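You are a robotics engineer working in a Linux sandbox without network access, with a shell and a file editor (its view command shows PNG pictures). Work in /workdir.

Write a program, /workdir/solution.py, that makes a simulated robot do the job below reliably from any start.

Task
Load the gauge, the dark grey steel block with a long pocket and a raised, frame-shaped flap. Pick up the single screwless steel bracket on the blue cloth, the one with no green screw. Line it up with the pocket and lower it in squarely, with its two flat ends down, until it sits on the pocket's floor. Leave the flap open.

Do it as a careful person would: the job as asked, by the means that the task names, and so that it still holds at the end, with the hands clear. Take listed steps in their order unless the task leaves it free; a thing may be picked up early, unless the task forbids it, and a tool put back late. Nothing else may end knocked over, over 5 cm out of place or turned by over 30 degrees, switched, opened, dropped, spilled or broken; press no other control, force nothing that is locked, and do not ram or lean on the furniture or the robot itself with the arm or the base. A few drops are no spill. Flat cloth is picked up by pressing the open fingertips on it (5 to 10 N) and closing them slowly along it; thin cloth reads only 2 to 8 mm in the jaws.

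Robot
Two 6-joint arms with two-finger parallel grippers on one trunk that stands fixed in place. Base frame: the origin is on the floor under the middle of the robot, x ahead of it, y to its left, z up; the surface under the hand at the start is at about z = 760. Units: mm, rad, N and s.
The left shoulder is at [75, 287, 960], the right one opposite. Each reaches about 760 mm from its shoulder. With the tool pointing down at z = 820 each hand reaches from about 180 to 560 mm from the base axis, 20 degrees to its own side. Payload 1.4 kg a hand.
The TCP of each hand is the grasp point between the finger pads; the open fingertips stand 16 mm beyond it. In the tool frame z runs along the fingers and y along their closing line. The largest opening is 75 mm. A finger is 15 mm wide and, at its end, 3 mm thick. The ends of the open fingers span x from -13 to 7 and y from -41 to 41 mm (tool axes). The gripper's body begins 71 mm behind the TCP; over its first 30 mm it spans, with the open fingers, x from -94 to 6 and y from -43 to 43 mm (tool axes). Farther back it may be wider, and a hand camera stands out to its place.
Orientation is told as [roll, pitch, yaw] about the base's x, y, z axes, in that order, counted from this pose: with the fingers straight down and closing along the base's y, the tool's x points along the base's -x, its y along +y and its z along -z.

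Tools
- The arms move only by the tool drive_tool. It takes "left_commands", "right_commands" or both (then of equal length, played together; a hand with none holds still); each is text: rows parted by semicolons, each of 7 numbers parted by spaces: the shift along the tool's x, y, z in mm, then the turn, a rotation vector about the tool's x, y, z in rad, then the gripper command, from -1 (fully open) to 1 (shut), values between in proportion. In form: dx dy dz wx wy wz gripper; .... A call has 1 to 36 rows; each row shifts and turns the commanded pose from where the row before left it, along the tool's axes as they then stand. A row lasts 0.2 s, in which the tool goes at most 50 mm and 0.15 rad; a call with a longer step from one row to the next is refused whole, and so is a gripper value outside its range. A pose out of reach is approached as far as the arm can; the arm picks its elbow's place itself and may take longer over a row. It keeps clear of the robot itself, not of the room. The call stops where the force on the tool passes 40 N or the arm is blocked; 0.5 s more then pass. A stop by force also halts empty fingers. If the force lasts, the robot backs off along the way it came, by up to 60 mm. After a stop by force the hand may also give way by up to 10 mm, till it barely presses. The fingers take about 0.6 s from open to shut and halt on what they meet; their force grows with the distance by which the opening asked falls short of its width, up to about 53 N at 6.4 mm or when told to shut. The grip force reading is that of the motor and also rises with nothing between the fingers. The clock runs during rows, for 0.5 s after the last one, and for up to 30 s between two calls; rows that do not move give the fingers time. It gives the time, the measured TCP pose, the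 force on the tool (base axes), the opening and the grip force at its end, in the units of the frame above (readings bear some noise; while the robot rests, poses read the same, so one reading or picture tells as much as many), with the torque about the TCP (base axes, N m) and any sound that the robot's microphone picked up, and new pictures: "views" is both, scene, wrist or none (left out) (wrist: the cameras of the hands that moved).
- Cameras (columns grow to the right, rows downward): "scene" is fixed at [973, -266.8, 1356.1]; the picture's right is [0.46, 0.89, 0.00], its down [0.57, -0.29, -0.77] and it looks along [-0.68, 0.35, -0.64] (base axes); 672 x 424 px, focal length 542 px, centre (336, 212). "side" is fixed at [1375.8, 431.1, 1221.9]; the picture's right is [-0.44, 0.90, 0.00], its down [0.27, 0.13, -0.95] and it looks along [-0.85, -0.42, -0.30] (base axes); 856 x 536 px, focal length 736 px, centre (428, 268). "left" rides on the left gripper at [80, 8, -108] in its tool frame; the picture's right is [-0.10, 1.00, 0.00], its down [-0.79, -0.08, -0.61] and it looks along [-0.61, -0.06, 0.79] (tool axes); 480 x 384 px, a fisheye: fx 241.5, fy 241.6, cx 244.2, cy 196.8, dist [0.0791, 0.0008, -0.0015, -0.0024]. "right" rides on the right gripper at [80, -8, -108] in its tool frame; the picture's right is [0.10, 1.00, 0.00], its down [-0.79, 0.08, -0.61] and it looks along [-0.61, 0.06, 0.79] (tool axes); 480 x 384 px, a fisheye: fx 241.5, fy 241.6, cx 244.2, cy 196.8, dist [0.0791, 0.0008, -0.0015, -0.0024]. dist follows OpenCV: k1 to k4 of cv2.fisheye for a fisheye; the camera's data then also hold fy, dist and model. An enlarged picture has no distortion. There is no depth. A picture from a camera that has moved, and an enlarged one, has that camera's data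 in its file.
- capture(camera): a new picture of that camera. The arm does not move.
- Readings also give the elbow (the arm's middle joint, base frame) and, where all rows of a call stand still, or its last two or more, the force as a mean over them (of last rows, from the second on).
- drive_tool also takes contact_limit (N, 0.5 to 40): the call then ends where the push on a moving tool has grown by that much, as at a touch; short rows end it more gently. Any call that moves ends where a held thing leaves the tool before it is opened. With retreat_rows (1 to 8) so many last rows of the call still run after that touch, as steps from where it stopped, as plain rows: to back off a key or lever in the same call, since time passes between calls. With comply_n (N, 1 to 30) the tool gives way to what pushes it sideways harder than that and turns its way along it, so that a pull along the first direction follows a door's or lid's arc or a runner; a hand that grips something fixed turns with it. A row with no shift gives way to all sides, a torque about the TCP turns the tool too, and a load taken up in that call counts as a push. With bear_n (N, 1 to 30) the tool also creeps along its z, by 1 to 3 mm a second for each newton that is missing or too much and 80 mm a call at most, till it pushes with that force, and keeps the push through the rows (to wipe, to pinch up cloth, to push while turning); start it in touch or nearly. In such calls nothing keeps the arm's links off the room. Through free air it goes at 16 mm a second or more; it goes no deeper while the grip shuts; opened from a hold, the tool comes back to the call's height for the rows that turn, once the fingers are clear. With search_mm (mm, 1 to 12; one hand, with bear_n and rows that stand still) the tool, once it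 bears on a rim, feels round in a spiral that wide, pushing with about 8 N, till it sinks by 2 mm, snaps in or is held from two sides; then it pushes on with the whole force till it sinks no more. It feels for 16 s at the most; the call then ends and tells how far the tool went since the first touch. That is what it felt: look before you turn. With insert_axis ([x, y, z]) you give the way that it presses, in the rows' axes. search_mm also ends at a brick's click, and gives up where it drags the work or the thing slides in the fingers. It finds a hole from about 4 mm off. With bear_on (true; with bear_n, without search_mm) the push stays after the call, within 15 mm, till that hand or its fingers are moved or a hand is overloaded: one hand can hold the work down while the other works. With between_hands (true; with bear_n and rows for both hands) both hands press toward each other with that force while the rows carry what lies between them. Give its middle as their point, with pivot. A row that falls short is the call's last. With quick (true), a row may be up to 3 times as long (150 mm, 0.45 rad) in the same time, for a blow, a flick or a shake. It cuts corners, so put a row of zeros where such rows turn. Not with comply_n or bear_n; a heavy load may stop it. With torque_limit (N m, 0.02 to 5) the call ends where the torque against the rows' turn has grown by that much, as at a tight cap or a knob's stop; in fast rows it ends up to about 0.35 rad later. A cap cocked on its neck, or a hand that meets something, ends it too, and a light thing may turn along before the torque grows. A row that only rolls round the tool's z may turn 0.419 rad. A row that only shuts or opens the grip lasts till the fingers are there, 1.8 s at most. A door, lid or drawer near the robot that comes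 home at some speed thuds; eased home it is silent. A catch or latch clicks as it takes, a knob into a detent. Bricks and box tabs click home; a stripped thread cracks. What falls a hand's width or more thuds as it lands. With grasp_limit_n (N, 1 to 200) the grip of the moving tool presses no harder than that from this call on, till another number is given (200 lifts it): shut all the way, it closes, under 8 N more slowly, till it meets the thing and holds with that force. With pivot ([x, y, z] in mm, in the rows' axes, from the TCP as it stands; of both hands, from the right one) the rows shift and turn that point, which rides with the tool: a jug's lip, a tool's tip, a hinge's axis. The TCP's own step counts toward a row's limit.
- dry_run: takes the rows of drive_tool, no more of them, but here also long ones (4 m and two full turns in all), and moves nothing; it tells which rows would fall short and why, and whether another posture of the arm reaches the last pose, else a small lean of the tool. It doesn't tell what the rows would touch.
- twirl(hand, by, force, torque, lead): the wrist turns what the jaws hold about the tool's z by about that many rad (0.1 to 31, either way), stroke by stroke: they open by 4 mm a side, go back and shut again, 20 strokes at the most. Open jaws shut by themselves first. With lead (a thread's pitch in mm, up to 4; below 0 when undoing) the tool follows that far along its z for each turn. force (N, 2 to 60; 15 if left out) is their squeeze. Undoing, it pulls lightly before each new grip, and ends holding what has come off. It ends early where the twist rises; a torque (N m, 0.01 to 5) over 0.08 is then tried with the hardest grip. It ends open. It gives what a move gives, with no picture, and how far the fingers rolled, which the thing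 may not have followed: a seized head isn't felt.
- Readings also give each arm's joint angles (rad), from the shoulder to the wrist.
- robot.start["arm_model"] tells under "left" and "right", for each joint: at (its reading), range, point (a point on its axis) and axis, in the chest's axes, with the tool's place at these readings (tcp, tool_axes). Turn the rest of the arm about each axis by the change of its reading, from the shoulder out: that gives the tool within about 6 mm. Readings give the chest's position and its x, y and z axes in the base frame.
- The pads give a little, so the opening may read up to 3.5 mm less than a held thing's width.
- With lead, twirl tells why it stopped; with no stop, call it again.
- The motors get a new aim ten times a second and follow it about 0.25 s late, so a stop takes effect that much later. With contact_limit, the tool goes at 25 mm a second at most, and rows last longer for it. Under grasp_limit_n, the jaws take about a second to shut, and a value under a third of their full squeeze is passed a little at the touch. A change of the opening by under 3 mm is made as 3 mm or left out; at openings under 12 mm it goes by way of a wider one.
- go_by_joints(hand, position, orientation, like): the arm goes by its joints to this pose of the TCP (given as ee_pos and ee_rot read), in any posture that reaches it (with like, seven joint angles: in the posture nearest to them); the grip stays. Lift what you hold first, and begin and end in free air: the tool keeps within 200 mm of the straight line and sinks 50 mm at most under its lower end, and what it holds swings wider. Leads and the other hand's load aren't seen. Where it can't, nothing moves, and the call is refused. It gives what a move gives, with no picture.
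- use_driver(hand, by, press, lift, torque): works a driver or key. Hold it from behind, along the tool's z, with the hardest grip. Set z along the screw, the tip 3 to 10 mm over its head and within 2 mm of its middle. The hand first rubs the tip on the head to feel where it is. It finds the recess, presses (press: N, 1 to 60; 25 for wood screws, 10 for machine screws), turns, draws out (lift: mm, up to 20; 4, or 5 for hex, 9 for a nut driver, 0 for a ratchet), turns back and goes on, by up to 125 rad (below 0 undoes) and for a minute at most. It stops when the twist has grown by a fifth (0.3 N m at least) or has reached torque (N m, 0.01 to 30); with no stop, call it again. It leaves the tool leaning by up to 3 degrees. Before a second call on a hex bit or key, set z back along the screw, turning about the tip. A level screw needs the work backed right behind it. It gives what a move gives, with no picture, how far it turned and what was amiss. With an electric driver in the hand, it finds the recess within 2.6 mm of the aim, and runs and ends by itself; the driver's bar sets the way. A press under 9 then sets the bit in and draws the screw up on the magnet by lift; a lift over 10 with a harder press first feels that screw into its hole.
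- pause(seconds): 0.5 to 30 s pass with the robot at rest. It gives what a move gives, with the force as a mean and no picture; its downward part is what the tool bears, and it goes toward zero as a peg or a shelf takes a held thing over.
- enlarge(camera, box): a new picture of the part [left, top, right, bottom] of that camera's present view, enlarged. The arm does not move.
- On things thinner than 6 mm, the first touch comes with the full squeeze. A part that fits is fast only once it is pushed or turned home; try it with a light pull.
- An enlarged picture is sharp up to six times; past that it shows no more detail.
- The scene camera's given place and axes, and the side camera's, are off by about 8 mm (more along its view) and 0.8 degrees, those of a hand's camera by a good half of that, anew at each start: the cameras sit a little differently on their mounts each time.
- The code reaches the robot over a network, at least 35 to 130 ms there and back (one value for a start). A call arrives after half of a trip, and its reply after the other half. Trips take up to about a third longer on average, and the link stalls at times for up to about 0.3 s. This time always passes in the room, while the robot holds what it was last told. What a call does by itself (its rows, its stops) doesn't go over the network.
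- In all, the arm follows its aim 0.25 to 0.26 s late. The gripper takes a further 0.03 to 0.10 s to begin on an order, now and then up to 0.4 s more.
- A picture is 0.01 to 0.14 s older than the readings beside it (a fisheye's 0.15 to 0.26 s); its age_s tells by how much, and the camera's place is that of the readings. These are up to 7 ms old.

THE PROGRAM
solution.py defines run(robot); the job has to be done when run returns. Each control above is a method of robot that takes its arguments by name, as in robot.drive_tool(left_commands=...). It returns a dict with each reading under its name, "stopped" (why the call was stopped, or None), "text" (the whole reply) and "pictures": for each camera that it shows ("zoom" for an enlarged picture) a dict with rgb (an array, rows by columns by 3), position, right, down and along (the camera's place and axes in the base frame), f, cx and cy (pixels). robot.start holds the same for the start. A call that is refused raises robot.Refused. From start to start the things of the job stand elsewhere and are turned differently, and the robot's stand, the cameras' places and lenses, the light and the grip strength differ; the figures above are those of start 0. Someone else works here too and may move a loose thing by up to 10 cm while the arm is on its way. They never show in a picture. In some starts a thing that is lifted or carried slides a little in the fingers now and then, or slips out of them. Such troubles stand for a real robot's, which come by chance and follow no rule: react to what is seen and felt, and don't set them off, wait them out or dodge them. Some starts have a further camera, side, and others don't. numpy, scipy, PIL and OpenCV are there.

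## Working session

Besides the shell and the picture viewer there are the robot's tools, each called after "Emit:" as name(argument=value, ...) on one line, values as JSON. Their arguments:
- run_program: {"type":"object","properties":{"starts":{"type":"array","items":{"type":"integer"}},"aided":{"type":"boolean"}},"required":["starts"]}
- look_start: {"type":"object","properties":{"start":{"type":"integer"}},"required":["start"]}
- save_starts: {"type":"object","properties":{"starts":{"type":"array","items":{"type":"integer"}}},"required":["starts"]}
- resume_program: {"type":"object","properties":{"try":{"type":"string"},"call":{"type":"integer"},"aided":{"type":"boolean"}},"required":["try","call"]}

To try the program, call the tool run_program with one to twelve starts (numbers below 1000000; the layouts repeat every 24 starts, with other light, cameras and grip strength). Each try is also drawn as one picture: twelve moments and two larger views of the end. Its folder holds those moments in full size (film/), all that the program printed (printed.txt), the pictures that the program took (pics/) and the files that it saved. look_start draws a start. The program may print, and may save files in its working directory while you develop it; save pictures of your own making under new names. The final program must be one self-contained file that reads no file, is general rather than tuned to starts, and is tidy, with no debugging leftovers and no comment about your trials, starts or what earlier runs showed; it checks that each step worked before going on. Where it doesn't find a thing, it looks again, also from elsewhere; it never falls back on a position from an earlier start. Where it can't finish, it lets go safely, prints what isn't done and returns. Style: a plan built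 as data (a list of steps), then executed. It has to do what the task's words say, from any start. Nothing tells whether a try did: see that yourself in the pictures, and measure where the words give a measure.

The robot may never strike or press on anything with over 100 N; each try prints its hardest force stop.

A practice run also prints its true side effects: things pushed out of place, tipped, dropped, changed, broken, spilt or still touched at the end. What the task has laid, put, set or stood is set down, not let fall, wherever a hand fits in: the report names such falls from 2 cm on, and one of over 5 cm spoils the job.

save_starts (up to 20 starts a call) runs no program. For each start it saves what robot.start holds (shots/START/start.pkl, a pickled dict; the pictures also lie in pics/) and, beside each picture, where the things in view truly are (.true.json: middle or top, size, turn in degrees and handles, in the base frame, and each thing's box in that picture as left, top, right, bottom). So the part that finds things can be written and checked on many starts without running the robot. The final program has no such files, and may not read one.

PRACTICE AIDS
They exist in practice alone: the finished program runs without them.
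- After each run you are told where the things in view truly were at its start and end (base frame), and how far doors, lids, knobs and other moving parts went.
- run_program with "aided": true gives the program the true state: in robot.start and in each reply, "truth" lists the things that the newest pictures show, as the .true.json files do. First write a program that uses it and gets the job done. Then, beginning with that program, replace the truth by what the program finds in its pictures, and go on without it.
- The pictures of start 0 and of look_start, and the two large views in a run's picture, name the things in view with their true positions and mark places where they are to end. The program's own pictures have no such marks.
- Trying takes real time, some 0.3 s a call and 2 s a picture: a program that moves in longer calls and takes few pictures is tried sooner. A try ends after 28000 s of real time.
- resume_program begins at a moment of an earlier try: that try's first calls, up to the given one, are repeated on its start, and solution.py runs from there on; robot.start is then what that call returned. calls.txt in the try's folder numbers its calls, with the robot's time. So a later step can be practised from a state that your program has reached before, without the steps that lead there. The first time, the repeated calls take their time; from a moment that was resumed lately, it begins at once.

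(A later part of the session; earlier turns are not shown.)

```bash
cd /workdir && ls && cat mk.sh && md5sum solution.py bak/037/solution.py && diff -r parts bak/037/parts | head -120
```

```text
__pycache__
ba.py
bak
e.py
ed.py
good_dev_014.py
lg.sh
lib.py
lib2.py
lst.py
mk.sh
mont.py
ov.py
parts
pics
plot.py
pv.py
rd.py
rect.py
runs
shots
sm.sh
solution.py
st.py
start0
t1.py
t10.py
t11.py
t12.py
t13.py
t14.py
t15.py
t16.py
t17.py
t18.py
t19.py
t2.py
t20.py
t21.py
t22.py
t23.py
t24.py
t25.py
t26.py
t27.py
t28.py
t29.py
t3.py
t30.py
t31.py
t32.py
t33.py
t34.py
t35.py
t36.py
t37.py
t38.py
t4.py
t5.py
t6.py
t7.py
t8.py
t9.py
tile.py
v
#!/bin/sh
cd /workdir
if [ "$1" = final ]; then cat parts/p[0-9]*.py | sed -e :a -e '/^\n*$/{$d;N;ba' -e '}' > solution.py; else cat parts/p[0-9]*.py parts/dev1.py parts/dev2.py $1 > solution.py; fi
python3 -m py_compile solution.py && wc -l solution.py
95ffd0d8af4fcc64872a904f55b559f7  solution.py
95ffd0d8af4fcc64872a904f55b559f7  bak/037/solution.pydiff: bak/037/parts: No such file or directory
```

```bash
cd /workdir && cat parts/p7_job.py
```

```text
# ----------------------------------------------------------------------------
# What is known of the table
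# ----------------------------------------------------------------------------

CARRY_HEIGHT = 37.0     # of the bracket's flat ends over the cloth
LOOK_HEIGHT = 115.0     # a hand that is raised by this much passes over the flap
PARKING = {"left": shift(280, 380, 1000) @ DOWN, "right": shift(280, -380, 1000) @ DOWN}
LOOKOUTS = [(side, as_tool([x, sign * y, 970, 0, -lean * DEG, -sign * heading * DEG]))
            for x, y, lean, heading in ((470, 130, 15, 20), (420, 30, 10, 35), (560, 170, 30, 15), (450, 300, 10, 0))
            for side, sign in (("right", -1), ("left", 1))]


def renewed(known, seen):
    """What is known from close by stands, unless the thing is now plainly seen elsewhere."""
    return seen if known is None or (seen is not None and apart(known, seen) > 30) else known


def resting(bracket, tilt):
    """The models that rest as the bracket does, within that tilt."""
    return [model for model in BRACKETS if model.tilt(bracket) < tilt]


def rest_after(grip):
    """How the bracket comes to rest when that grip has set it down."""
    return resting(grip.laid, 1.0)[0].rest


class Job:
    """The two hands, and where the gauge and the bracket were last seen."""

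    def __init__(self, robot):
        self.robot = robot
        self.hands = {side: Hand(robot, side) for side in PARKING}
        self.errors = {name: np.zeros(6) for name in ("scene", "side") if name in robot.start["pictures"]}
        self.afar = {}              # the gauge's frame as a fixed camera last told it
        self.gauge = self.bracket = None
        self.seen_closely = False   # a hand's camera has shown which way round the gauge stands
        self.regrip = False         # the present hold would not seat it
        self.parting = None         # the hand that the bracket left, not for the cloth, and a place over it
        self.spots = []             # where it was to be set down so far
        self.seated = False
        self.plan = []

    def holder(self):
        return next((hand for hand in self.hands.values() if hand.load is not None), None)

    def view(self, camera):
        return View(self.robot.capture(camera=camera)["pictures"][camera])

    def travel(self, hand, goal):
        tools = trace(hand.tool(), [], goal) if self.gauge is None else route(hand, goal, self.gauge)
        if tools is None:
            raise Setback(f"the {hand.side} hand has no free way")
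        hand.move(tools, 25.0 if hand.load is None else 12.0)

    def park(self, but=None):
        for side, hand in self.hands.items():
            if hand is not but and hand.load is None and norm(gap(hand.tool(), PARKING[side])[:3]) > 40:
                self.travel(hand, PARKING[side])

    def send(self, hand, goal):
        """Brings an empty hand, wide open, to a place from which it is to look."""
        self.park(but=hand)
        hand.opening = FULL_OPENING
        self.travel(hand, hand.within_reach(goal))
        if not hand.calibrated:
            hand.calibrate()

    def recognise(self, camera, view, place, models, blockers=()):
        """Searches a camera's view for a thing and checks the likeliest spots closely.

        Gives its frame in the camera's axes and the model that fits, or None twice.
        """
        if GAUGE not in models:
            blockers = [*blockers, (GAUGE.solids, inv(place) @ self.gauge)]
        for model in models:
            for frame in search(model, view, place, WORK_AREA, 4):
                guess = inv(place) @ frame
                either_way = apply(guess, [*model.corners, *model.corners * [1, -1, 1]])
                views = enlarged(self.robot, camera, view, either_way, 25)
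                rough = scattered_fit(model, guess, views, 5.0, blockers)
                fit = either_way_round(model, rough, views, blockers)
                if rough.share > 0.4 and is_sound(model, fit) and model.tilt(place @ fit.frame) < 0.3:
                    if model is GAUGE or not has_green_screw(fit, views[0]):
                        return fit.frame, model
        return None, None

    def find_from_afar(self, *models):
        for camera in self.errors:
            view = self.view(camera)
            seen, model = self.recognise(camera, view, view.place, models)
            if seen is not None:
                frame = levelled(view.place, seen, model)
                if GAUGE in models:
                    if self.seen_closely and (inv(self.gauge) @ frame)[0, 0] < 0:
                        frame = frame @ GAUGE_REVERSED
                    self.afar = {camera: frame}
                    if self.seen_closely and not self.errors[camera].any():
                        self.learn_errors()
                return nudged(frame, self.errors[camera])
        return None

    def learn_errors(self):
        """A fixed camera's error is what lies between its word on the gauge and that of a hand's camera."""
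        for camera, frame in self.afar.items():
            if apart(frame, self.gauge) < 80:
                self.errors[camera] = gap(frame, self.gauge)

    def find_by_hand(self, hand, models):
        seen, model = self.recognise(hand.side, self.view(hand.side), hand.camera(), models, hand.blockers())
        return None if seen is None else hand.anchor(seen, model)

    def looks(self, models):
        """Looks for a thing from ever more places, and yields what each look finds."""
        yield self.find_from_afar(*models)
        for hand in self.hands.values():
            yield self.find_by_hand(hand, models)
        self.park()
        yield self.find_from_afar(*models)
        for side, lookout in LOOKOUTS:
            self.send(self.hands[side], lookout)
            yield self.find_by_hand(self.hands[side], models)

    def find(self, name, *models):
        for frame in self.looks(models):
            if frame is not None:
                return frame
        raise Setback(f"the {name} is nowhere to be seen")

    def note_parting(self, hand):
        self.bracket = hand.tool() @ hand.load
        self.parting = hand, shift(z=TABLE_Z + LOOK_HEIGHT - self.bracket[2, 3]) @ hand.tool()
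        self.bracket[2, 3] = min(self.bracket[2, 3], TABLE_Z + RIM_HEIGHT)

    def gauge_nearby(self, hand):
        """The gauge's frame as a hand sees it from over the bracket, if it can."""
        gauge = hand.sight(self.gauge, 25, GAUGE) if norm(gap(self.gauge, self.bracket)[:2]) < 200 else None
        return self.gauge if gauge is None else gauge

    def find_fallen(self, hand, lookout):
        """Whether the bracket shows where it left the hand; it may lie in, on or against the gauge."""
        self.send(hand, lookout)
        self.gauge = self.gauge_nearby(hand)
        bracket = hand.sight_fallen(self.bracket, 45, self.gauge)
        if bracket is None:
            return False
        self.bracket, self.seated = bracket, is_seated(inv(self.gauge) @ bracket)
        if resting(bracket, 0.12) and distance(self.gauge, GAUGE.solids, apply(bracket, BRACKET.corners)) > 5:
            self.parting = None
        return True

    def survey(self):
        holder = self.holder()
        self.gauge = renewed(self.gauge, self.find_from_afar(GAUGE) if holder else self.find("gauge", GAUGE))
        if holder:
            self.bracket = holder.tool() @ holder.load
        elif not (self.parting and self.find_fallen(*self.parting)):
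            seen = self.find("screwless bracket", *BRACKETS)
            self.bracket, self.parting = seen if self.parting else renewed(self.bracket, seen), None

    def sight_gauge(self, hand, margin):
        gauge = hand.sight(self.gauge, margin, GAUGE)
        if gauge is None:
            raise Setback("the gauge is not where it was")
        self.gauge, self.seen_closely = gauge, True

    def measure(self, hand, expected):
        """The bracket's frame in the gauge's, both from one picture; expected is the same, roughly."""
        guess = inv(hand.camera()) @ self.gauge
        views = hand.close_view(guess, GAUGE.corners[GAUGE.corners[:, 2] < 10], 10)
        fingers = hand.blockers(False)
        blockers = fingers + [(BRACKET.solids, guess @ expected)]
        gauge = first_sound(GAUGE, near_fits(GAUGE, guess, views, blockers, (8.0, 0.03)), views, blockers)
        if gauge.share < 0.6:
            raise Setback("the gauge is not where it was")
        self.gauge = hand.anchor(gauge.frame, GAUGE)
        guess = gauge.frame @ expected if hand.load is None else inv(hand.mount) @ hand.load
        blockers = fingers + [(HOLLOW_GAUGE, gauge.frame)]
        bracket = followed(guess, views, blockers)
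        if bracket.share < 0.6:
            raise Setback("the bracket can't be made out over the gauge")
        if hand.load is not None:
            hand.load = hand.mount @ bracket.frame
        return inv(gauge.frame) @ bracket.frame


# ----------------------------------------------------------------------------
# Entering the pocket
# ----------------------------------------------------------------------------

# The pocket is tighter than the arm is exact, so its walls do the last of the lining up. The
# bracket's place is told by six lengths (mm): its gap to the leading end wall, the gaps of its
# leading and trailing end to the leading side wall, the heights of these two corners over the
# rim, and how much higher its other side is. A stage steers toward aim, for so many steps at
# most, until the first five lengths and the height of the highest corner have been under done
# in as many looks as it asks for; where the bracket has stopped moving, nearly will do.
Stage = namedtuple("Stage", "aim done looks steps wiggle")
ANY = np.inf
HOVER = np.array((4.0, 2.7, 2.7, 3.5, 8.0, 3.6))
STAGES = [
    Stage((3.5, 2.3, 2.3, -4.0, 0.5, 3.6), (ANY, ANY, ANY, -2.0, ANY, ANY), 1, 16, 0.0),         # first corner in
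    Stage((-1.8, 1.5, 1.7, -3.8, 1.0, 3.6), (1.2, ANY, ANY, -1.2, ANY, ANY), 2, 9, 0.0),         # to the end wall
    Stage((-1.0, 1.2, 1.4, -3.9, -3.9, 3.6), (ANY, ANY, ANY, -1.5, -2.0, ANY), 1, 9, 0.0),       # second corner in
    Stage((-0.2, -1.8, -1.8, -4.2, -4.2, 3.6), (ANY, 0.6, 0.6, -2.5, -2.5, ANY), 2, 11, 0.018),  # to the side wall
    Stage((-0.2, -1.4, -1.4, -6.5, -6.5, 3.0), (ANY, ANY, ANY, ANY, ANY, -2.0), 1, 5, 0.018),    # under the rim
    Stage((0.3, 0.0, 0.0, -8.0, -8.0, -0.5), (ANY, ANY, ANY, -4.6, -4.6, -4.6), 2, 9, 0.0),      # flat on the floor
]
WAITING = shift(0, -75, CARRY_HEIGHT - RIM_HEIGHT)


class Entry:
    """A way to enter the pocket: which way round the bracket is, and which of its corners leads."""

    def __init__(self, flip, end, side):
        self.flip, self.end, self.side = turn(z=np.pi * flip), end, side

    def lengths(self, bracket):
        x, y = self.end * BRACKET_HALF[0], self.side * BRACKET_HALF[1]
        first, second, third = apply(bracket @ self.flip, [(x, y, 0), (-x, y, 0), (x, -y, 0)])
        return np.array([POCKET_HALF[0] - self.end * first[0], POCKET_HALF[1] - self.side * first[1],
                         POCKET_HALF[1] - self.side * second[1], first[2], second[2], third[2] - first[2]])

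    def frame(self, lengths):
        """The bracket's frame in the gauge's that has these six lengths."""
        to_end, first_gap, second_gap, first_z, second_z, rise = lengths
        length, width = BRACKET_HALF
        corner = shift(self.end * (POCKET_HALF[0] - to_end), self.side * (POCKET_HALF[1] - first_gap), first_z)
        attitude = (turn(z=self.end * self.side * (second_gap - first_gap) / (2 * length))
                    @ turn(y=self.end * (second_z - first_z) / (2 * length)) @ turn(-self.side * rise / (2 * width)))
        return corner @ attitude @ shift(-self.end * length, -self.side * width) @ self.flip


ENTRIES = [Entry(*each) for each in product((0, 1), (-1, 1), (-1, 1))]


def highest(lengths):
    """The height of the flat ends' highest corner over the rim."""
    return lengths[3:5].max() + max(lengths[5], 0.0)


def outward(hand, gauge):
    """The level direction from the hand's shoulder to the gauge, in the gauge's axes."""
    return unit(((gauge[:3, 3] - hand.arm.points[0]) @ gauge[:3, :3])[:2])


def is_seated(bracket):
    """Whether the bracket (in the gauge's frame) has both flat ends on the pocket's floor."""
    corners = apply(bracket, box((-50, 50), (-15, 15), (0,)))
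    return norm(bracket[:2, 3]) < 2.5 and np.all(np.abs(corners[:, 2] + POCKET_DEPTH) < 2.0)


# ----------------------------------------------------------------------------
# Choosing hands, grips and places
# ----------------------------------------------------------------------------

def ease_merit(ease, least):
    return np.where(ease > least, np.log(np.clip(ease, 0.01, 0.3) / 0.3), -np.inf)


def least_room(tools, openings, gauge, wanted):
    """The least clearance in each wanted row of tool frames."""
    room = np.zeros(len(tools))
    for opening in set(openings):
        index = np.flatnonzero(wanted & (openings == opening))
        room[index] = clearance(tools[index], opening, gauge).reshape(-1, tools.shape[1]).min(axis=1)
    return room


def ground_room(tool, grip):
    """How far the hand keeps off the cloth; its camera is given more room than its fingers."""
    return min(height_of(tool, CAMERA_HOUSING) - 8, height_of(tool, hand_model(grip.opening).corners))


def pick_merits(hand, grips, brackets, gauge, strict=True):
    """How well the hand can take the bracket (one frame, or one for each grip) by each grip."""
    tools = brackets @ np.array([grip.frame for grip in grips])
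    tools = np.stack([shift(z=z) @ tools for z in (0, 30, 60)], axis=1)
    ease = np.minimum(hand.ease(tools[:, 0]), hand.ease(tools[:, 2]))
    height = np.array([ground_room(tool, grip) for tool, grip in zip(tools[:, 0], grips)])
    merits = 0.7 * ease_merit(ease * (height > 1), 0.12 if strict else 0.02) - [hand.cost(grip) for grip in grips]
    room = least_room(tools, np.array([grip.opening for grip in grips]), gauge, np.isfinite(merits))
    return merits + np.where(room > (5 if strict else 3), np.minimum(room - 20, 0) / 10, -np.inf)


def entry_merits(hand, grips, gauge, strict=True):
    """How well the hand can seat the bracket in each grip (rows) by each entry (columns)."""
    brackets = np.array([[shift(z=-POCKET_DEPTH) @ entry.flip, entry.frame(STAGES[0].aim), WAITING @ entry.flip]
                         for entry in ENTRIES])
    tools = np.concatenate([gauge @ brackets @ grip.frame for grip in grips])
    ease = (hand.ease(tools).reshape(-1, 3) + [0, 0, 0.04]).min(axis=1)
    height = bounds(tools, CAMERA_HOUSING)[:, 2].reshape(-1, 3).min(axis=1) - TABLE_Z
    sees = (height > 14) & ((inv(gauge) @ tools[:, 0] @ hand.mount)[:, 1, 3] < 30)      # not from behind the flap
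    merits = 1.3 * ease_merit(ease * sees, 0.06 if strict else 0.04) + np.minimum(height - 60, 0) / 35
    openings = np.repeat([loosened(grip) for grip in grips], len(ENTRIES))
< truncated lines 295-298 >
...lse -1), np.minimum(room - 5, 0) / 5, -np.inf)
    pushed = np.array([(entry.end, entry.side) for entry in ENTRIES]) @ outward(hand, gauge)
    return merits.reshape(len(grips), -1) + 0.15 * (pushed - 1)


def best_entry(job, hand, entries=ENTRIES):
    """The best of the entries for the hold that the hand truly has."""
    merits = entry_merits(hand, [hand.hold()], job.gauge, strict=False)[0]
    merit, index = max((merits[ENTRIES.index(entry)], k) for k, entry in enumerate(entries))
    if merit == -np.inf:
        raise Setback("this hold does not reach into the pocket")
    return entries[index]


def free_spots(job):
    """Frames on bare cloth, away from the gauge, where the bracket could be set down, and their costs."""
    view, cell = job.view("scene"), 5.0
    xs, ys = (np.arange(low, high, cell) for low, high in WORK_AREA)
    x, y = np.meshgrid(xs, ys)
    taken = table_map(view, view.place, xs, ys, blueness)
    taken[np.hypot(x - job.bracket[0, 3], y - job.bracket[1, 3]) < 90] = 0
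    taken = cv2.blur(taken, (33, 33), borderType=cv2.BORDER_REPLICATE)
    spots, costs = [], []
    for row, column in product(range(0, len(ys), 8), range(0, len(xs), 8)):
        place = np.array([xs[column], ys[row], TABLE_Z])
        beside = apply(inv(job.gauge), place)
        if 170 < norm(beside) < 380 and 340 < place[0] < 600:
            tries = sum(norm(spot[:3, 3] - place) < 120 for spot in job.spots)
            for yaw in np.arange(0, 360, 20) * DEG:
                spots.append(shift(*place) @ turn(z=yaw))
                way = gap(job.bracket, spots[-1])
                length = norm(beside) + max(beside[1], 0) + norm(way[:2]) + 40 * abs(way[5])
                costs.append(30 * taken[row, column] + length / 800 + max(0, tries - 1))
    return np.array(spots), np.array(costs)


# ----------------------------------------------------------------------------
# The steps
# ----------------------------------------------------------------------------

def look_over(job, hand, hold):
    """Looks down at the gauge with the hand turned as it will be for seating the bracket."""
    job.send(hand, job.gauge @ shift(0, -28, LOOK_HEIGHT) @ hold)
    planned = job.gauge
    job.sight_gauge(hand, 40)
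    job.learn_errors()
    if apart(planned, job.gauge) > 45:
        raise Setback("the gauge stands otherwise than it seemed")


def pick_up(job, hand, grip):
    aside = 80 * job.bracket[:2, 2]     # a bracket on its side would show edge-on from straight above
    job.send(hand, shift(*aside, LOOK_HEIGHT) @ job.bracket @ grip.frame)
    gauge = job.gauge_nearby(hand)
    for height, margin in ((50, 40), (20, 15), (0, 12)):
        if job.parting:
            bracket = hand.sight_fallen(job.bracket, margin, gauge)
        else:
            bracket = hand.sight(job.bracket, margin, *resting(job.bracket, 1.0))
        if bracket is None:
            raise Setback("the bracket is not where it was")
        turned = abs(wrapped(yaw_of(bracket) - yaw_of(job.bracket)))
        job.bracket = bracket
        if turned > 0.5 or pick_merits(hand, [grip], bracket, gauge, strict=False)[0] == -np.inf:
            job.bracket = job.gauge @ inv(gauge) @ bracket
            raise Setback("the bracket needs another grip")
        goal = shift(z=height) @ bracket @ grip.frame
        hand.opening = grip.opening
        hand.move([shift(z=0.7 * (hand.tool() - goal)[2, 3]) @ goal, shift(z=2) @ goal], 10.0)
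        hand.settle(goal, 1.2 + height / 20)

    load = hand.between_jaws(inv(hand.tool()) @ job.bracket)
    if load is None or norm((grip.frame @ load)[:3, 3]) > 8:
        raise Setback("the bracket is not between the fingers")
    hand.settle(hand.tool() @ load @ grip.frame)
    hand.grip = grip
    hand.set_opening(0.0, grasp_limit_n=grip.force)
    if not hand.holds():
        raise Setback("the fingers did not close on the bracket")
    hand.load, job.parting = inv(grip.frame), None
    hand.move([shift(z=CARRY_HEIGHT) @ hand.tool()], 8.0)
    check_hold(hand)


def check_hold(hand):
    load = hand.between_jaws(hand.load) if hand.holds() else None
    if load is None:
        raise Setback("the bracket has shifted in the fingers")
    hand.load = load


def set_down(job, hand, spot):
    grip = hand.grip

    def over_spot(height):
        goal = spot @ grip.laid @ inv(hand.load)
        if ground_room(goal, grip) < 2:     # it has turned in the fingers; the cloth will right it
            goal = spot @ grip.laid @ grip.frame
        return shift(z=height - height_of(goal @ hand.load, BRACKET.corners)) @ goal

    job.travel(hand, over_spot(CARRY_HEIGHT))
    seen = hand.between_jaws(hand.load)
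    hand.load = hand.load if seen is None else seen
    hand.move([over_spot(14)], 6.0)
    if not hand.holds():
        raise Setback("the bracket has slipped out")
    touch_down(job, hand, 10)
    job.bracket = spot @ rest_after(grip)


def touch_down(job, hand, under=RIM_HEIGHT + 10):
    """Lowers the bracket until something below the given height bears it, and lets go."""
    heights = [hand.read()[2, 3]]
    while (len(heights) < 4 or heights[-4] - heights[-1] > 2.0
           or height_of(hand.tool() @ hand.load, BRACKET.corners) > under):
        if len(heights) > 30 or hand.read()[2, 3] - hand.aim[2, 3] > 25:
            raise Setback("the bracket did not come down on the cloth")
        hand.drive([shift(z=-3) @ hand.aim], 3.0)
        heights.append(hand.read()[2, 3])
    hand.release()
    hand.rise(LOOK_HEIGHT)


def line_up(job, hand):
    """Brings the bracket alongside the pocket, on the side that is free of the flap."""
    job.survey()
    job.regrip = True
    flip = best_entry(job, hand).flip
    job.travel(hand, job.gauge @ WAITING @ flip @ inv(hand.load))
    hand.feel_play()
    check_hold(hand)
    job.sight_gauge(hand, 20)


def lower_in(job, hand):
    for _ in range(5):
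        held = inv(job.gauge) @ hand.tool() @ hand.load
        entry = best_entry(job, hand, [each for each in ENTRIES if (held @ each.flip)[0, 0] > 0])
        start = job.gauge @ shift(0, -10, 9) @ entry.frame(HOVER) @ inv(hand.load)
        hand.drive([nudged(hand.aim, gap(hand.tool(), start))], 4.0)
        if highest(feel_way_in(job, hand, entry)) < -2.5:
            return
        hand.drive([hand.read(), shift(z=20) @ hand.read()], 4.0)
        if abs(hand.load[1, 2]) > 0.15:
            raise Setback("the bracket has turned in the fingers")
    raise Setback("the bracket would not enter the pocket")


def feel_way_in(job, hand, entry):
    """Steers the bracket through the stages by sight, and gives its last lengths.

    It leaves off where the bracket sticks, jumps out again or turns in the fingers.
    """
    def look():
        seen = entry.lengths(job.measure(hand, inv(job.gauge) @ hand.tool() @ hand.load))
        if seen[3:5].min() > 2:
            hand.note_play()
        return seen

    pulled = entry.end * outward(hand, job.gauge)[0] < -0.6     # toward the shoulder, which tends to lift it out
    lengths = look()
    load = hand.load
    for stage in STAGES:
        first, passed, grace = stage is STAGES[0], 0, 0.0
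        may_rise = first or not pulled
        for _ in range(stage.steps):
            if not first and (lengths[3] > 0 or lengths[:3].min() < -2.5 or norm(gap(load, hand.load)[3:]) > 0.11):
                return lengths
            astray = lengths[3] > -1.5 and not (0.7 < lengths[0] < 8 and 0.7 < lengths[1] < 6.5)
            change = (HOVER if astray and first else stage.aim) - lengths
            change[3:5] -= min(0.0, change[3:5].mean() + 4.5)
            change[3:5] -= 0.0 if may_rise else max(0.0, change[3:5].min())
            change[5] = np.clip(change[5], -1.4, 1.4)
            goal = job.gauge @ entry.frame(lengths + 0.8 * change) @ inv(hand.load)
            hand.creep(gap(hand.tool(), goal), stage.wiggle, may_rise)
            before, lengths = lengths, look()
            if np.abs(lengths - before).max() < 0.6:
                grace = min(grace + 0.2, 1.0)
            passed += np.all(np.r_[lengths[:5], highest(lengths)] - grace < stage.done)
            if passed == stage.looks:
                break
        else:
            break
    return lengths


def let_go(job, hand):
    job.note_parting(hand)
    hand.release()
    tool, away = hand.tool(), -job.gauge[:3, 1]
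    hand.move([shift(z=22) @ tool, shift(*12 * away + [0, 0, 50]) @ tool], 5.0)


def inspect(job, hand):
    bracket = job.measure(hand, inv(job.gauge) @ job.bracket)
    job.bracket = job.gauge @ bracket
    if not is_seated(bracket):
        raise Setback("the bracket does not sit on the pocket's floor")
    job.seated = True


def free_hands(job):
    """Brings the hands back into free air."""
    for hand in job.hands.values():
        if hand.load is not None and not hand.holds():
            job.note_parting(hand)
            hand.load = None
        if hand.load is None and hand.grip is not None:
            hand.release()
        lowest = TABLE_Z + 25 + (LOOK_HEIGHT if hand.load is None else CARRY_HEIGHT)
        if hand.tool()[2, 3] < lowest - 8:
            hand.rise(lowest - hand.tool()[2, 3])


def put_away(job, hand):
    """Sets a bracket that could not be seated back on the cloth."""
    set_down(job, hand, best_relay(job, hand, hand.hold(), [Seating(0.0, hand, hand.hold(), None, True)])[0])


# ----------------------------------------------------------------------------
# The plan
# ----------------------------------------------------------------------------

Step = namedtuple("Step", "words action arguments", defaults=((),))
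Seating = namedtuple("Seating", "merit hand grip entry relayed")    # relayed: set down first, to get that grip
ATTEMPTS = 12
PLANLESS_ATTEMPTS = 3   # in a row


def possible_holds(job):
    """The (merit, hand, grip) by which the bracket is held or can be picked up."""
    holder = job.holder()
    if holder:
        return [(0.0, holder, holder.hold())]
    for strict in (True, False):
        holds = [(merit, hand, grip) for hand in job.hands.values()
                 for merit, grip in zip(pick_merits(hand, GRIPS, job.bracket, job.gauge, strict), GRIPS)
                 if merit > -np.inf]
        if holds:
            return holds
    raise Setback("the bracket is out of reach")


def possible_seatings(job, holds):
    """The ways to seat the bracket, the best first."""
    for strict in (True, False):
        seatings = []
        for hand in job.hands.values():
            options = [(-hand.cost(grip) - 1.2, grip, True) for grip in GRIPS if grip.seats]
            options += [(merit, grip, False) for merit, who, grip in holds
                        if who is hand and grip.seats and not job.regrip]
            rows = entry_merits(hand, [grip for _, grip, _ in options], job.gauge, strict)
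            seatings += [Seating(merit + row.max(), hand, grip, ENTRIES[row.argmax()], relayed)
                         for (merit, grip, relayed), row in zip(options, rows) if row.max() > -np.inf]
        if seatings:
            return sorted(seatings, key=lambda seating: -seating.merit)
    raise Setback("the pocket is out of reach")


def best_relay(job, giver, grip, seatings):
    """The best place for the giver to set the bracket down, and the seating that goes on from there."""
    spots, costs = free_spots(job)
    for strict in (True, False):
        given = pick_merits(giver, [grip] * len(spots), spots @ grip.laid, job.gauge, strict) - costs
        taken = [pick_merits(each.hand, [each.grip] * len(spots), spots @ rest_after(grip), job.gauge, strict)
                 for each in seatings]
        merits = given + np.array(taken) + [[each.merit] for each in seatings]
        if merits.max() > -np.inf:
            row, column = np.unravel_index(merits.argmax(), merits.shape)
            return spots[column], seatings[row]
    raise Setback("there is no room to set the bracket down")


def make_plan(job):
    """Lists the steps from the present state on; the bracket changes hands or grips on the cloth if need be."""
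    holder, job.plan = job.holder(), []
    if job.seated:
        return
    job.regrip &= holder is not None
    holds = possible_holds(job)
    seatings = possible_seatings(job, holds)
    seating, relay = seatings[0], []
    if seating.relayed:
        _, giver, grip = max(holds, key=lambda hold: hold[0])
        rounds = [[each for each in seatings if each.relayed][:4]]
        if tilt_of(rest_after(grip)) > 1:
            rounds.insert(0, [Seating(0.0, *each, None, True) for each in product(job.hands.values(), RIGHTING_GRIPS)])
        for takers in rounds:
            spot, seating = best_relay(job, giver, grip, takers)
            relay += [Step("pick up the bracket", pick_up, (giver, grip)),
                      Step("set it down for a better grip", set_down, (giver, spot))]
            giver, grip = seating.hand, seating.grip
        job.spots.append(spot)
    hand = seating.hand
    look = Step("look at the gauge", look_over, (hand, seating.entry.flip @ seating.grip.frame))
    pick = Step("pick up the bracket", pick_up, (hand, seating.grip))
    if holder:
        fetching = [*relay[1:], look, pick] if relay else []
    else:
        fetching = [look, *relay, pick]
    for who, grip in (step.arguments for step in fetching if step.action is pick_up):
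        who.tries[grip.kind] += 1
    job.plan = fetching + [Step("line it up with the pocket", line_up, (hand,)),
                           Step("lower it to the pocket's floor", lower_in, (hand,)),
                           Step("let go of it", let_go, (hand,)),
                           Step("see that it sits", inspect, (hand,))]


FREE_HANDS = Step("raise the hands", free_hands)
PREPARATION = [FREE_HANDS, Step("find the gauge and the bracket", Job.survey), Step("make a plan", make_plan)]
WITHDRAWAL = [FREE_HANDS, Step("take the hands clear", Job.park)]


def carry_out(job, steps):
    """Does the steps in their order; false as soon as one of them fails."""
    for words, action, arguments in steps:
        try:
            action(job, *arguments)
        except (Setback, job.robot.Refused) as trouble:
            print(f"Could not {words}: {trouble}.")
            return False
    return True


def run(robot):
    job, planless = Job(robot), 0
    for _ in range(ATTEMPTS):
        planless = 0 if carry_out(job, PREPARATION) else planless + 1
        if planless == PLANLESS_ATTEMPTS or (not planless and carry_out(job, job.plan)):
            break
    for action in (put_away, touch_down):
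        if job.holder():
            carry_out(job, [FREE_HANDS])
        if job.holder():
            carry_out(job, [Step("put the bracket down", action, (job.holder(),))])
    if not (carry_out(job, WITHDRAWAL) or carry_out(job, WITHDRAWAL)) or job.holder():
        print("Not done: the hands are not clear.")
    if not job.seated:
        print("Not done: the bracket does not sit in the gauge's pocket.")
```

```bash
cd /workdir && ls bak/037 && cat parts/p[0-9]*.py | diff - bak/037/solution.py; cat sm.sh lg.sh; ls runs | tail -15
```

```text
dev0.py
dev1.py
dev2.py
p1_geom.py
p2_model.py
p3_track.py
p4_search.py
p5_kin.py
p6_hand.py
p7_job.py
pm_param.py
solution.py
x1.py
x10.py
x2.py
x3.py
x4.py
x5.py
x6.py
x7.py
x8.py
x9.py
274,279d273
< def bareness(rgb):
<     """About 0.5 on the blue cloth and on brown paper that lies on it, and about 0 on steel."""
<     blue = blueness(rgb)
<     return np.maximum(blue, np.minimum(-4 * (blue + 0.13), 0.5))
< 
< 
385c379
<     grey, bare = colours.mean(axis=2), bareness(colours)
---
>     grey, blue = colours.mean(axis=2), blueness(colours)
389c383
<         response *= np.clip((at(bare, wide) - at(bare, -wide) - 0.04) / 0.2, 0, 1)
---
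>         response *= np.clip((at(blue, wide) - at(blue, -wide) - 0.04) / 0.2, 0, 1)
473,474c467,468
< def table_map(view, camera, xs, ys, tint):
<     """Per point of the table: 0 where the picture shows that tint, 1 where something else, 0.5 if unseen."""
---
> def table_map(view, camera, xs, ys):
>     """Per point of the table: 0 where the picture shows cloth, 1 where something else, 0.5 if unseen."""
478,480c472,474
<     tints = tint(view.blurred(0.5))
<     usual = np.median(tints[tints > 0.25]) if np.any(tints > 0.25) else 0.5
<     other = np.clip((0.7 - tints / usual) / 0.35, 0, 1).astype(np.float32)
---
>     blue = blueness(view.blurred(0.5))
>     cloth = np.median(blue[blue > 0.25]) if np.any(blue > 0.25) else 0.5
>     other = np.clip((0.7 - blue / cloth) / 0.35, 0, 1).astype(np.float32)
506c500
<     table = table_map(view, camera, xs, ys, bareness)
---
>     table = table_map(view, camera, xs, ys)
1421c1415
<     taken = table_map(view, view.place, xs, ys, blueness)
---
>     taken = table_map(view, view.place, xs, ys)
#!/bin/sh
# sm.sh [pattern] : summary of the last batch
b=$(ls /workdir/runs | tail -1 | cut -d_ -f1)
for d in $(ls -dv /workdir/runs/${b}_*); do echo "== ${d##*start}"; grep -E "${1:-WAY|!!|measure}" $d/log.txt | grep -v '>>' | sed 's/  */ /g; s/\[ /[/g; s/\.0\b//g; s/\. / /g; s/\.\]/]/g; s/ \]/]/g; s/, / /g' | cut -c1-170 | head -${2:-12}; done
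#!/bin/sh
# lg.sh start [pattern]
d=$(ls -d /workdir/runs/*_start$1 | tail -1); echo "== $d"; cat $d/printed.txt | tail -8
grep -E "${2:-.}" $d/log.txt | grep -v '>>' | sed 's/  */ /g; s/\[ /[/g; s/\.0\b//g; s/\. / /g; s/\.\]/]/g; s/ \]/]/g; s/, / /g' | head -${3:-60}
036_start1267
036_start1270
036_start1271
037_start168
037_start169
037_start170
037_start171
037_start172
037_start173
037_start174
037_start175
037_start176
037_start177
037_start178
037_start179
```

```bash
cd /workdir && cat parts/p6_hand.py
```

```text
# ----------------------------------------------------------------------------
# Cameras and hands
# ----------------------------------------------------------------------------

AROUND = sorted(product((-1, 0, 1), repeat=2), key=norm)
LEAST_PLAY = np.outer((-1, 1), np.full(6, 0.008))   # the lags (rad) that the joints' friction alone can hold


class Setback(Exception):
    """A step did not work; the job looks again and plans anew."""


def enlarged(robot, camera, whole, points, margin):
    """A list with a close view of the points (camera axes; margin in mm), empty if out of sight."""
    pixels = whole.project(points)
    pad = margin * whole.lens["f"] / norm(points.mean(axis=0))
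    border = 0 if whole.lens.get("dist") is None else np.array([50, 15])
    low = np.maximum(pixels.min(axis=0) - pad, border).astype(int)
    high = np.minimum(pixels.max(axis=0) + pad, whole.size - border).astype(int)
    if min(high - low) < 16:
        return []
    return [View(robot.enlarge(camera=camera, box=[*low.tolist(), *high.tolist()])["pictures"]["zoom"])]


def scattered_fit(model, guess, views, spread, blockers=(), on_cloth=True, trust=(15.0, 0.15)):
    """The best fit from guesses scattered by spread (mm) across the line of sight."""
    sight = unit(guess[:3, 3])
    across = unit(np.cross(sight, [0, 1, 0]))
    best = Fit(guess)
    for a, b in AROUND:
        start = shift(*spread * (a * across + b * np.cross(sight, across))) @ guess
        fit = fit_model(model, start, views, (1.2 * spread, spread), blockers, on_cloth, (trust[0], trust[1] / 10))
        best = best_of(best, fit_model(model, fit.frame, views, np.geomspace(spread, 1, 5), blockers, on_cloth, trust))
        if best.share > (0.75 if on_cloth else 0.9):
            break
    return best


def near_fits(model, guess, views, blockers, trust):
    """Yields fits for a thing whose place is known within some millimetres."""
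    yield fit_model(model, guess, views, (3, 2.2), blockers, model is GAUGE, trust)
    for depth in (0, -3, 3) if model is GAUGE else ():
        yield Fit(shift(*depth * unit(guess[:3, 3])) @ guess)
    for spread, on_cloth in ((2.0, False), (4.0, True), (4.0, False)):
        yield scattered_fit(model, guess, views, spread, blockers, on_cloth, trust)


def rough_fits(model, guess, views, blockers, camera, margin):
    """Yields fits for a thing on the cloth from guesses ever farther off, up to twice the margin."""
    yield scattered_fit(model, guess, views, 4.0, blockers)
    for a, b in AROUND:
        start = guess @ inv(model.rest) @ shift(0.6 * margin * a, 0.6 * margin * b) @ model.rest
        fit = fit_model(model, start, views, (14, 10, 7, 5), blockers, trust=(20, 20, 5, 0.02, 0.02, 0.04))
        yield fit_model(model, fit.frame, views, (4, 3, 2), blockers)
    area = [(middle - 2 * margin, middle + 2 * margin) for middle in (camera @ guess)[:2, 3]]
    for frame in search(model, views[0], camera, area, 2):
        yield scattered_fit(model, inv(camera) @ frame, views, 5.0, blockers)


def fallen_fits(guess, views, blockers, camera, margin):
    """Yields fits for a bracket that may have come to lie on something, within margin of the guess."""
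    yield fit_model(BRACKET, guess, views, (3, 2.2), blockers, False)
    for frame in search_anyhow(views[0], camera, camera @ guess, margin, 25):
        yield fit_model(BRACKET, frame, views, (2.5, 2), blockers, False)


def polished(model, fit, views, blockers=(), trust=(15.0, 0.15)):
    """The fit made exact on all edges, whatever lies behind them."""
    return fit_model(model, fit.frame, views, (1.5, 1, 0.7, 0.5), blockers, False, trust)


def first_sound(model, fits, views, blockers):
    """The first of the fits that is sound once polished, or else the best."""
    best = Fit(np.eye(4))
    for fit in fits:
        best = best_of(polished(model, fit, views, blockers), best)
        if best.share > 0.85 and best.count > 80:
            break
    return best


def is_sound(model, fit):
    return fit.share > (0.86 if model is BRIDGE else 0.68) and fit.count > 110


def either_way_round(model, fit, views, blockers):
    """The polished fit, turned by half a turn if more edges bear that out."""
    if model is GAUGE:
        fits, key = (fit, scattered_fit(model, fit.frame @ GAUGE_REVERSED, views, 5.0, blockers)), support
    else:
        fits, key = (fit, Fit(fit.frame @ HALF_TURN)), lambda each: support(each) + each.count
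    return max((polished(model, each, views, blockers) for each in fits), key=key)


def followed(last, views, blockers):
    """The bracket's fit, left in its last frame unless it plainly has moved."""
    still = fit_model(BRACKET, last, views, (0.5,), blockers, False, (0.01, 0.0002))
    moved = polished(BRACKET, still, views, blockers, (1.0, 0.02))
    if moved.share < 0.85:
        others = near_fits(BRACKET, last, views, blockers, (6.0, 0.15))
        moved = max(moved, first_sound(BRACKET, others, views, blockers), key=support)
    return moved if moved.share > still.share + 0.04 and moved.count > 0.9 * still.count else still


def levelled(camera, seen, model):
    """The frame of a thing that stands on the table, from the direction in which it is seen."""
    ground, eye = camera @ seen @ inv(model.rest), camera[:3, 3]
    middle = RIM_HEIGHT if model is GAUGE else BRIDGE_TOP
    ray = apply(ground, (0, 0, middle)) - eye
    x, y, _ = eye + ray * (TABLE_Z + middle - eye[2]) / ray[2]
    return shift(x, y, TABLE_Z) @ turn(z=yaw_of(ground)) @ model.rest


def has_green_screw(fit, view):
    outline = view.project(apply(fit.frame, box((-36, 36), (-16, 16), (0, 26))))
    inside = cv2.fillConvexPoly(np.zeros(view.rgb.shape[:2], np.uint8), cv2.convexHull(outline.astype(np.int32)), 1)
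    red, green, blue = view.blurred(1.0)[inside > 0].T
    return np.mean(green > 1.2 * np.maximum(red, blue) + 8) > 0.004


class Hand:
    """One arm with its gripper and camera.

    The motors' readings miss the true pose by a bias that changes with the posture; every
    sighting of a thing on the table renews it, so poses near that thing are exact.
    """

    def __init__(self, robot, side):
        self.robot, self.side, self.reply = robot, side, robot.start
        self.arm = Arm(robot.start, side)
        self.home = self.arm.points[0, :2] + [370, 0]
        self.aim = self.read()
        self.opening = FULL_OPENING
        self.bias = np.zeros(6)
        self.whole = View(robot.start["pictures"].get(side) or robot.capture(camera=side)["pictures"][side])
        self.mount = inv(self.read()) @ self.whole.place
        self.calibrated = False
        self.play = LEAST_PLAY
        self.tries = Counter()      # how often each kind of grip has been planned
        self.grip = None
        self.load = None            # the held bracket's frame in the tool frame

    def value(self, name):
        return self.reply[f"{self.side}_{name}"]

    def read(self):
        return as_tool(np.r_[self.value("ee_pos"), self.value("ee_rot")])

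    def tool(self):
        return nudged(self.read(), self.bias)

    def camera(self):
        return self.tool() @ self.mount

    def ease(self, tools):
        return self.arm.ease(nudged(tools, -self.bias))

    def cost(self, grip):
        """A kind of grip that has come to nothing more than once gives way to others."""
        return grip.cost + max(0, self.tries[grip.kind] - 1)

    def within_reach(self, tool):
        """The tool frame, drawn in toward the arm's easiest place as far as need be."""
        way = self.home - tool[:2, 3]
        tools = [shift(*part * way) @ tool for part in (0, 0.1, 0.2, 0.3)]
        return tools[np.argmax(np.minimum(self.ease(tools), 0.08))]

    def drive(self, aims, speed=25.0, rest=1, **options):
        """Sends the commanded pose through the aims at speed (mm a row); a stop is a setback."""
        grip = 1 - 2 * self.opening / FULL_OPENING
        rows, ends, start = [], [], self.aim
        for aim in list(aims) + [aims[-1] if len(aims) else start] * rest:
            step = gap(start, aim)
            count = max(1, int(np.ceil(max(norm(step[:3]), 200 * norm(step[3:])) / speed)))
            for _ in range(count):
                rows.append([*(step.reshape(2, 3) / count @ start[:3, :3]).ravel(), grip])
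                start = nudged(start, step / count)
                ends.append(start)
        for first in range(0, len(rows), 36):
            text = "; ".join(" ".join(f"{x:.6f}" for x in row) for row in rows[first:first + 36])
            self.reply = self.robot.drive_tool(**{f"{self.side}_commands": text}, **options)
            self.aim = ends[min(first + 36, len(rows)) - 1]
            lag = gap(self.aim, self.read())
            fell_short = "out of reach" in self.reply["text"] or norm(lag[:3]) > 45 or norm(lag[3:]) > 0.25
            if self.reply["stopped"] or fell_short:
                self.aim = self.read()
                raise Setback(f"the {self.side} hand stopped: {self.reply['stopped'] or 'it fell short'}")

    def move(self, goals, speed=25.0):
        """Goes through the true poses."""
        self.drive(nudged(goals, -self.bias), speed)

    def lags(self):
        """How far each joint trails its command."""
        commanded, measured = self.arm.solve([self.aim, self.read()])[0]
        return commanded - measured

    def feel_play(self):
        """Raises and lowers the arm a little to learn how far its shoulder trails either way."""
        angles, self.play = self.arm.solve(self.aim)[0], LEAST_PLAY.copy()
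        for way, change in enumerate((-0.045, 0.045)):
            angles[0, SHOULDER] += change
            self.drive(self.arm.forward(angles)[0], 4.0)
            self.play[way, SHOULDER] = self.lags()[SHOULDER]

    def note_play(self):
        """In free air, friction alone holds whatever lags there are."""
        self.play = np.sort([*self.play, self.lags()], axis=0)[::2]

    def creep(self, step, wiggle, may_rise):
        """A small step (see nudged), then a dying wiggle (rad) about the upright.

        The shoulder's play is taken up first, upward only if the hand may rise. A part of the strain
        beyond the joints' play is let off, so that the push stays light where steps go against a wall.
        """
        (before, after), met = self.arm.solve([self.aim, nudged(self.aim, step)])
        if not met.all():
            raise Setback(f"the {self.side} hand is at the end of its reach")
        lags, change = self.lags(), (after - before)[SHOULDER]
        within_play = np.clip(lags, *self.play)
        trim = 0.3 * (within_play - lags)
        if change > 0.002 or (may_rise and change < -0.002):
            slack = self.play[int(change > 0), SHOULDER] - within_play[SHOULDER]
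            trim[SHOULDER] += np.sign(slack) * max(0.0, 0.8 * abs(slack) - 0.003)
        aims = self.arm.forward(np.array([before, after]) + trim)[0]
        swings = [nudged(aims[1], [0, 0, 0, 0, 0, wiggle * part]) for part in (1, -1, 0.7, -0.5, 0) if wiggle]
        self.drive([*aims, *swings], 2.5)

    def settle(self, goal, within=1.2):
        """Works off what the soft joints leave between the hand and a true pose."""
        for _ in range(8):
            miss = gap(self.tool(), goal)
            if norm(miss[:3]) < within and norm(miss[3:]) < within * 0.012:
                return
            self.drive([nudged(self.aim, 0.8 * miss)], 8.0)

    def set_opening(self, opening, **options):
        self.opening = opening
        self.drive([], rest=3, **options)

    def holds(self):
        return self.grip is not None and -4.5 < self.value("gripper_width") - self.grip.width < 2.5

    def hold(self):
        """The grip as it truly is."""
        return self.grip._replace(frame=inv(self.load))

    def release(self):
        """Takes the strain off the arm, so that it doesn't spring aside, and opens the fingers."""
        self.drive([self.read()], 4.0)
        grip, self.load, self.grip = self.grip, None, None
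        self.set_opening(loosened(grip))
        if tilt_of(grip.laid) > 0:      # a finger is under the bridge
            self.drive([self.aim @ shift(z=-35)], 5.0)

    def rise(self, height):
        """Straight up at first; higher up, the hand may draw in and gives up any backward lean."""
        tool = self.tool()
        goals = [shift(z=min(height, 50)) @ tool]
        if height > 50:
            goals.append(self.within_reach(shift(z=height) @ tool @ turn(y=min(0.0, -as_vector(tool)[4]))))
        self.move(goals, 10.0)

    def blockers(self, with_load=True):
        back = inv(self.mount)
        result = [(hand_model(round(self.value("gripper_width"))).solids, back)]
        if with_load and self.load is not None:
            result.append((BRACKET.solids, back @ self.load))
        return result

    def close_view(self, frame, points, margin):
        return enlarged(self.robot, self.side, self.whole, apply(frame, points), margin)

    def calibrate(self):
        """Finds where the camera sits on its mount from the outlines of the open fingers."""
        fingers, trust = hand_model(FULL_OPENING), (8.0, 0.006)
        rough = scattered_fit(fingers, inv(self.mount), [self.whole], 5.0, on_cloth=False, trust=trust)
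        guess = rough.frame if rough.share > 0.7 else inv(self.mount)
        views = []
        for side in (-1, 1):
            views += self.close_view(guess, box((-20, 6), (side * 37, side * 48), (-20, 16)), 8)
        fine = scattered_fit(fingers, guess, views, 2.0, on_cloth=False, trust=trust)
        self.calibrated = fine.share > 0.6
        self.mount = inv(fine.frame if self.calibrated else guess)

    def anchor(self, seen, model):
        """Renews the bias from a thing that stands on the table; gives that thing's frame."""
        ground = self.mount @ seen @ inv(model.rest)
        sensed = self.read() @ ground
        axis = np.cross(sensed[:3, 2], [0, 0, 1])
        self.bias = np.r_[0, 0, 0, unit(axis) * tilt_of(sensed)]
        self.bias[2] = TABLE_Z - (self.tool() @ ground)[2, 3]
        return self.tool() @ ground @ model.rest

    def sight(self, expected, margin, *models):
        """The frame of a thing on the cloth within margin (mm) of where it is expected, or None."""
        camera, blockers = self.camera(), self.blockers()
        guess, corners = inv(camera) @ expected, models[0].corners
        views = self.close_view(guess, corners[corners[:, 2] < 50], margin)
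        for model in models if views else ():
            fit = first_sound(model, rough_fits(model, guess, views, blockers, camera, margin), views, blockers)
            if model is GAUGE and fit.share < 0.85:
                others = near_fits(model, fit.frame, views, blockers, (8.0, 0.1))
                fit = best_of(fit, first_sound(model, others, views, blockers))
            fit = either_way_round(model, fit, views, blockers)
            if is_sound(model, fit) and model.tilt(camera @ fit.frame) < 0.2:
                return levelled(camera, fit.frame, model) if model is BRIDGE else self.anchor(fit.frame, model)
        return None

    def sight_fallen(self, expected, margin, gauge):
        """The frame of a bracket that lies or leans within margin (mm) of where it is expected, or None."""
        camera = self.camera()
        guess, blockers = inv(camera) @ expected, self.blockers() + [(HOLLOW_GAUGE, inv(camera) @ gauge)]
        views = self.close_view(guess, BRACKET.corners, margin)
        if not views:
            return None
        fit = first_sound(BRACKET, fallen_fits(guess, views, blockers, camera, margin), views, blockers)
        return camera @ fit.frame if is_sound(BRACKET, fit) and not has_green_screw(fit, views[0]) else None

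    def between_jaws(self, expected):
        """The bracket's frame in the tool frame if it is seen near the expected one, else None."""
        guess, blockers = inv(self.mount) @ expected, self.blockers(False)
        views = self.close_view(guess, BRACKET.corners, 12)
        for model, least in ((BRACKET, 0.72), (BRIDGE, 0.86)):
            fit = first_sound(model, near_fits(model, guess, views, blockers, (8.0, 0.2)), views, blockers)
            if fit.share > least and fit.count > 60:
                return self.mount @ fit.frame
        return None
```

```bash
cd /workdir && cat runs/037_start174/printed.txt; sed -n 28,48p runs/037_start174/calls.txt | cut -c1-150; awk 'length>120' parts/p[0-9]*.py; ./mk.sh final; md5sum solution.py
```

```text
Could not set it down for a better grip: the left hand stopped: stopped in row 36 (left hand): the held thing left the tool; the commanded pose is now the measured one.
Could not pick up the bracket: the bracket is not where it was.
Could not find the gauge and the bracket: the screwless bracket is nowhere to be seen.
Could not find the gauge and the bracket: the screwless bracket is nowhere to be seen.
Could not find the gauge and the bracket: the screwless bracket is nowhere to be seen.
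Not done: the bracket does not sit in the gauge's pocket.
28 34.4 s drive_tool
29 35.4 s drive_tool
30 36.3 s drive_tool
31 37.3 s drive_tool
32 38.3 s drive_tool
33 39.2 s drive_tool
34 40.2 s drive_tool
35 41.6 s drive_tool
36 43.1 s drive_tool
37 43.2 s enlarge
38 52.5 s drive_tool
39 53.5 s drive_tool
40 55.1 s drive_tool
41 55.1 s capture
42 56.0 s enlarge
43 57.9 s drive_tool
44 57.9 s enlarge
45 81.5 s capture
46 85.6 s drive_tool
47 90.2 s drive_tool
48 90.2 s enlarge
1740 solution.py
c032e391bb56401e28768f620cfd456c  solution.py
```

Emit:
resume_program(try="037_start174", call=40)

```text
start 174: the program ran to its end; ended at 215 s after 118 calls; force stops 0; side effects: none; picture: runs/038_start174/film.png
truly, at the start (base frame, mm): screwless steel bracket middle [430.0, 66.0, 770.0], turned 161.0 degrees; pocket of the gauge top [454.0, -38.0, 769.0], turned 19.0 degrees; flap of the gauge middle [443.0, -6.0, 821.0], turned to 100.0 degrees (shut 0.0, open 100.0); steel pocket gauge middle [455.0, -42.0, 772.0], turned 19.0 degrees; brown liner paper middle [470.0, 400.0, 760.0], its own corners [[607.0, 239.0, 760.0], [583.0, 578.0, 760.0], [333.0, 561.0, 760.0], [357.0, 222.0, 760.0]], 100% lying open
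truly, at the end (base frame, mm): screwless steel bracket middle [454.0, -38.0, 780.0], turned 19.0 degrees; pocket of the gauge top [454.0, -38.0, 769.0], turned 19.0 degrees; brown liner paper middle [470.0, 400.0, 760.0], its own corners [[607.0, 239.0, 760.0], [583.0, 578.0, 760.0], [333.0, 561.0, 760.0], [357.0, 222.0, 760.0]], 100% lying open; cream rag middle [590.0, -543.0, 777.0], its own corners [[583.0, -566.0, 761.0], [499.0, -557.0, 779.0], [583.0, -414.0, 761.0], [674.0, -553.0, 761.0]], 35% lying open; flap of the gauge middle [443.0, -6.0, 821.0], turned to 100.0 degrees (shut 0.0, open 100.0); steel pocket gauge middle [455.0, -42.0, 772.0], turned 19.0 degrees
truly, parts that move: flap of the gauge turns from 0 (shut) to 100 (open) degrees: 100 at the start, 100 to 100 on the way, 100 at the end
```

```bash
cd /workdir && cat runs/038_start174/printed.txt; mkdir -p bak/039 && cp parts/*.py solution.py bak/039/ && md5sum solution.py
```

```text
c032e391bb56401e28768f620cfd456c  solution.py
```

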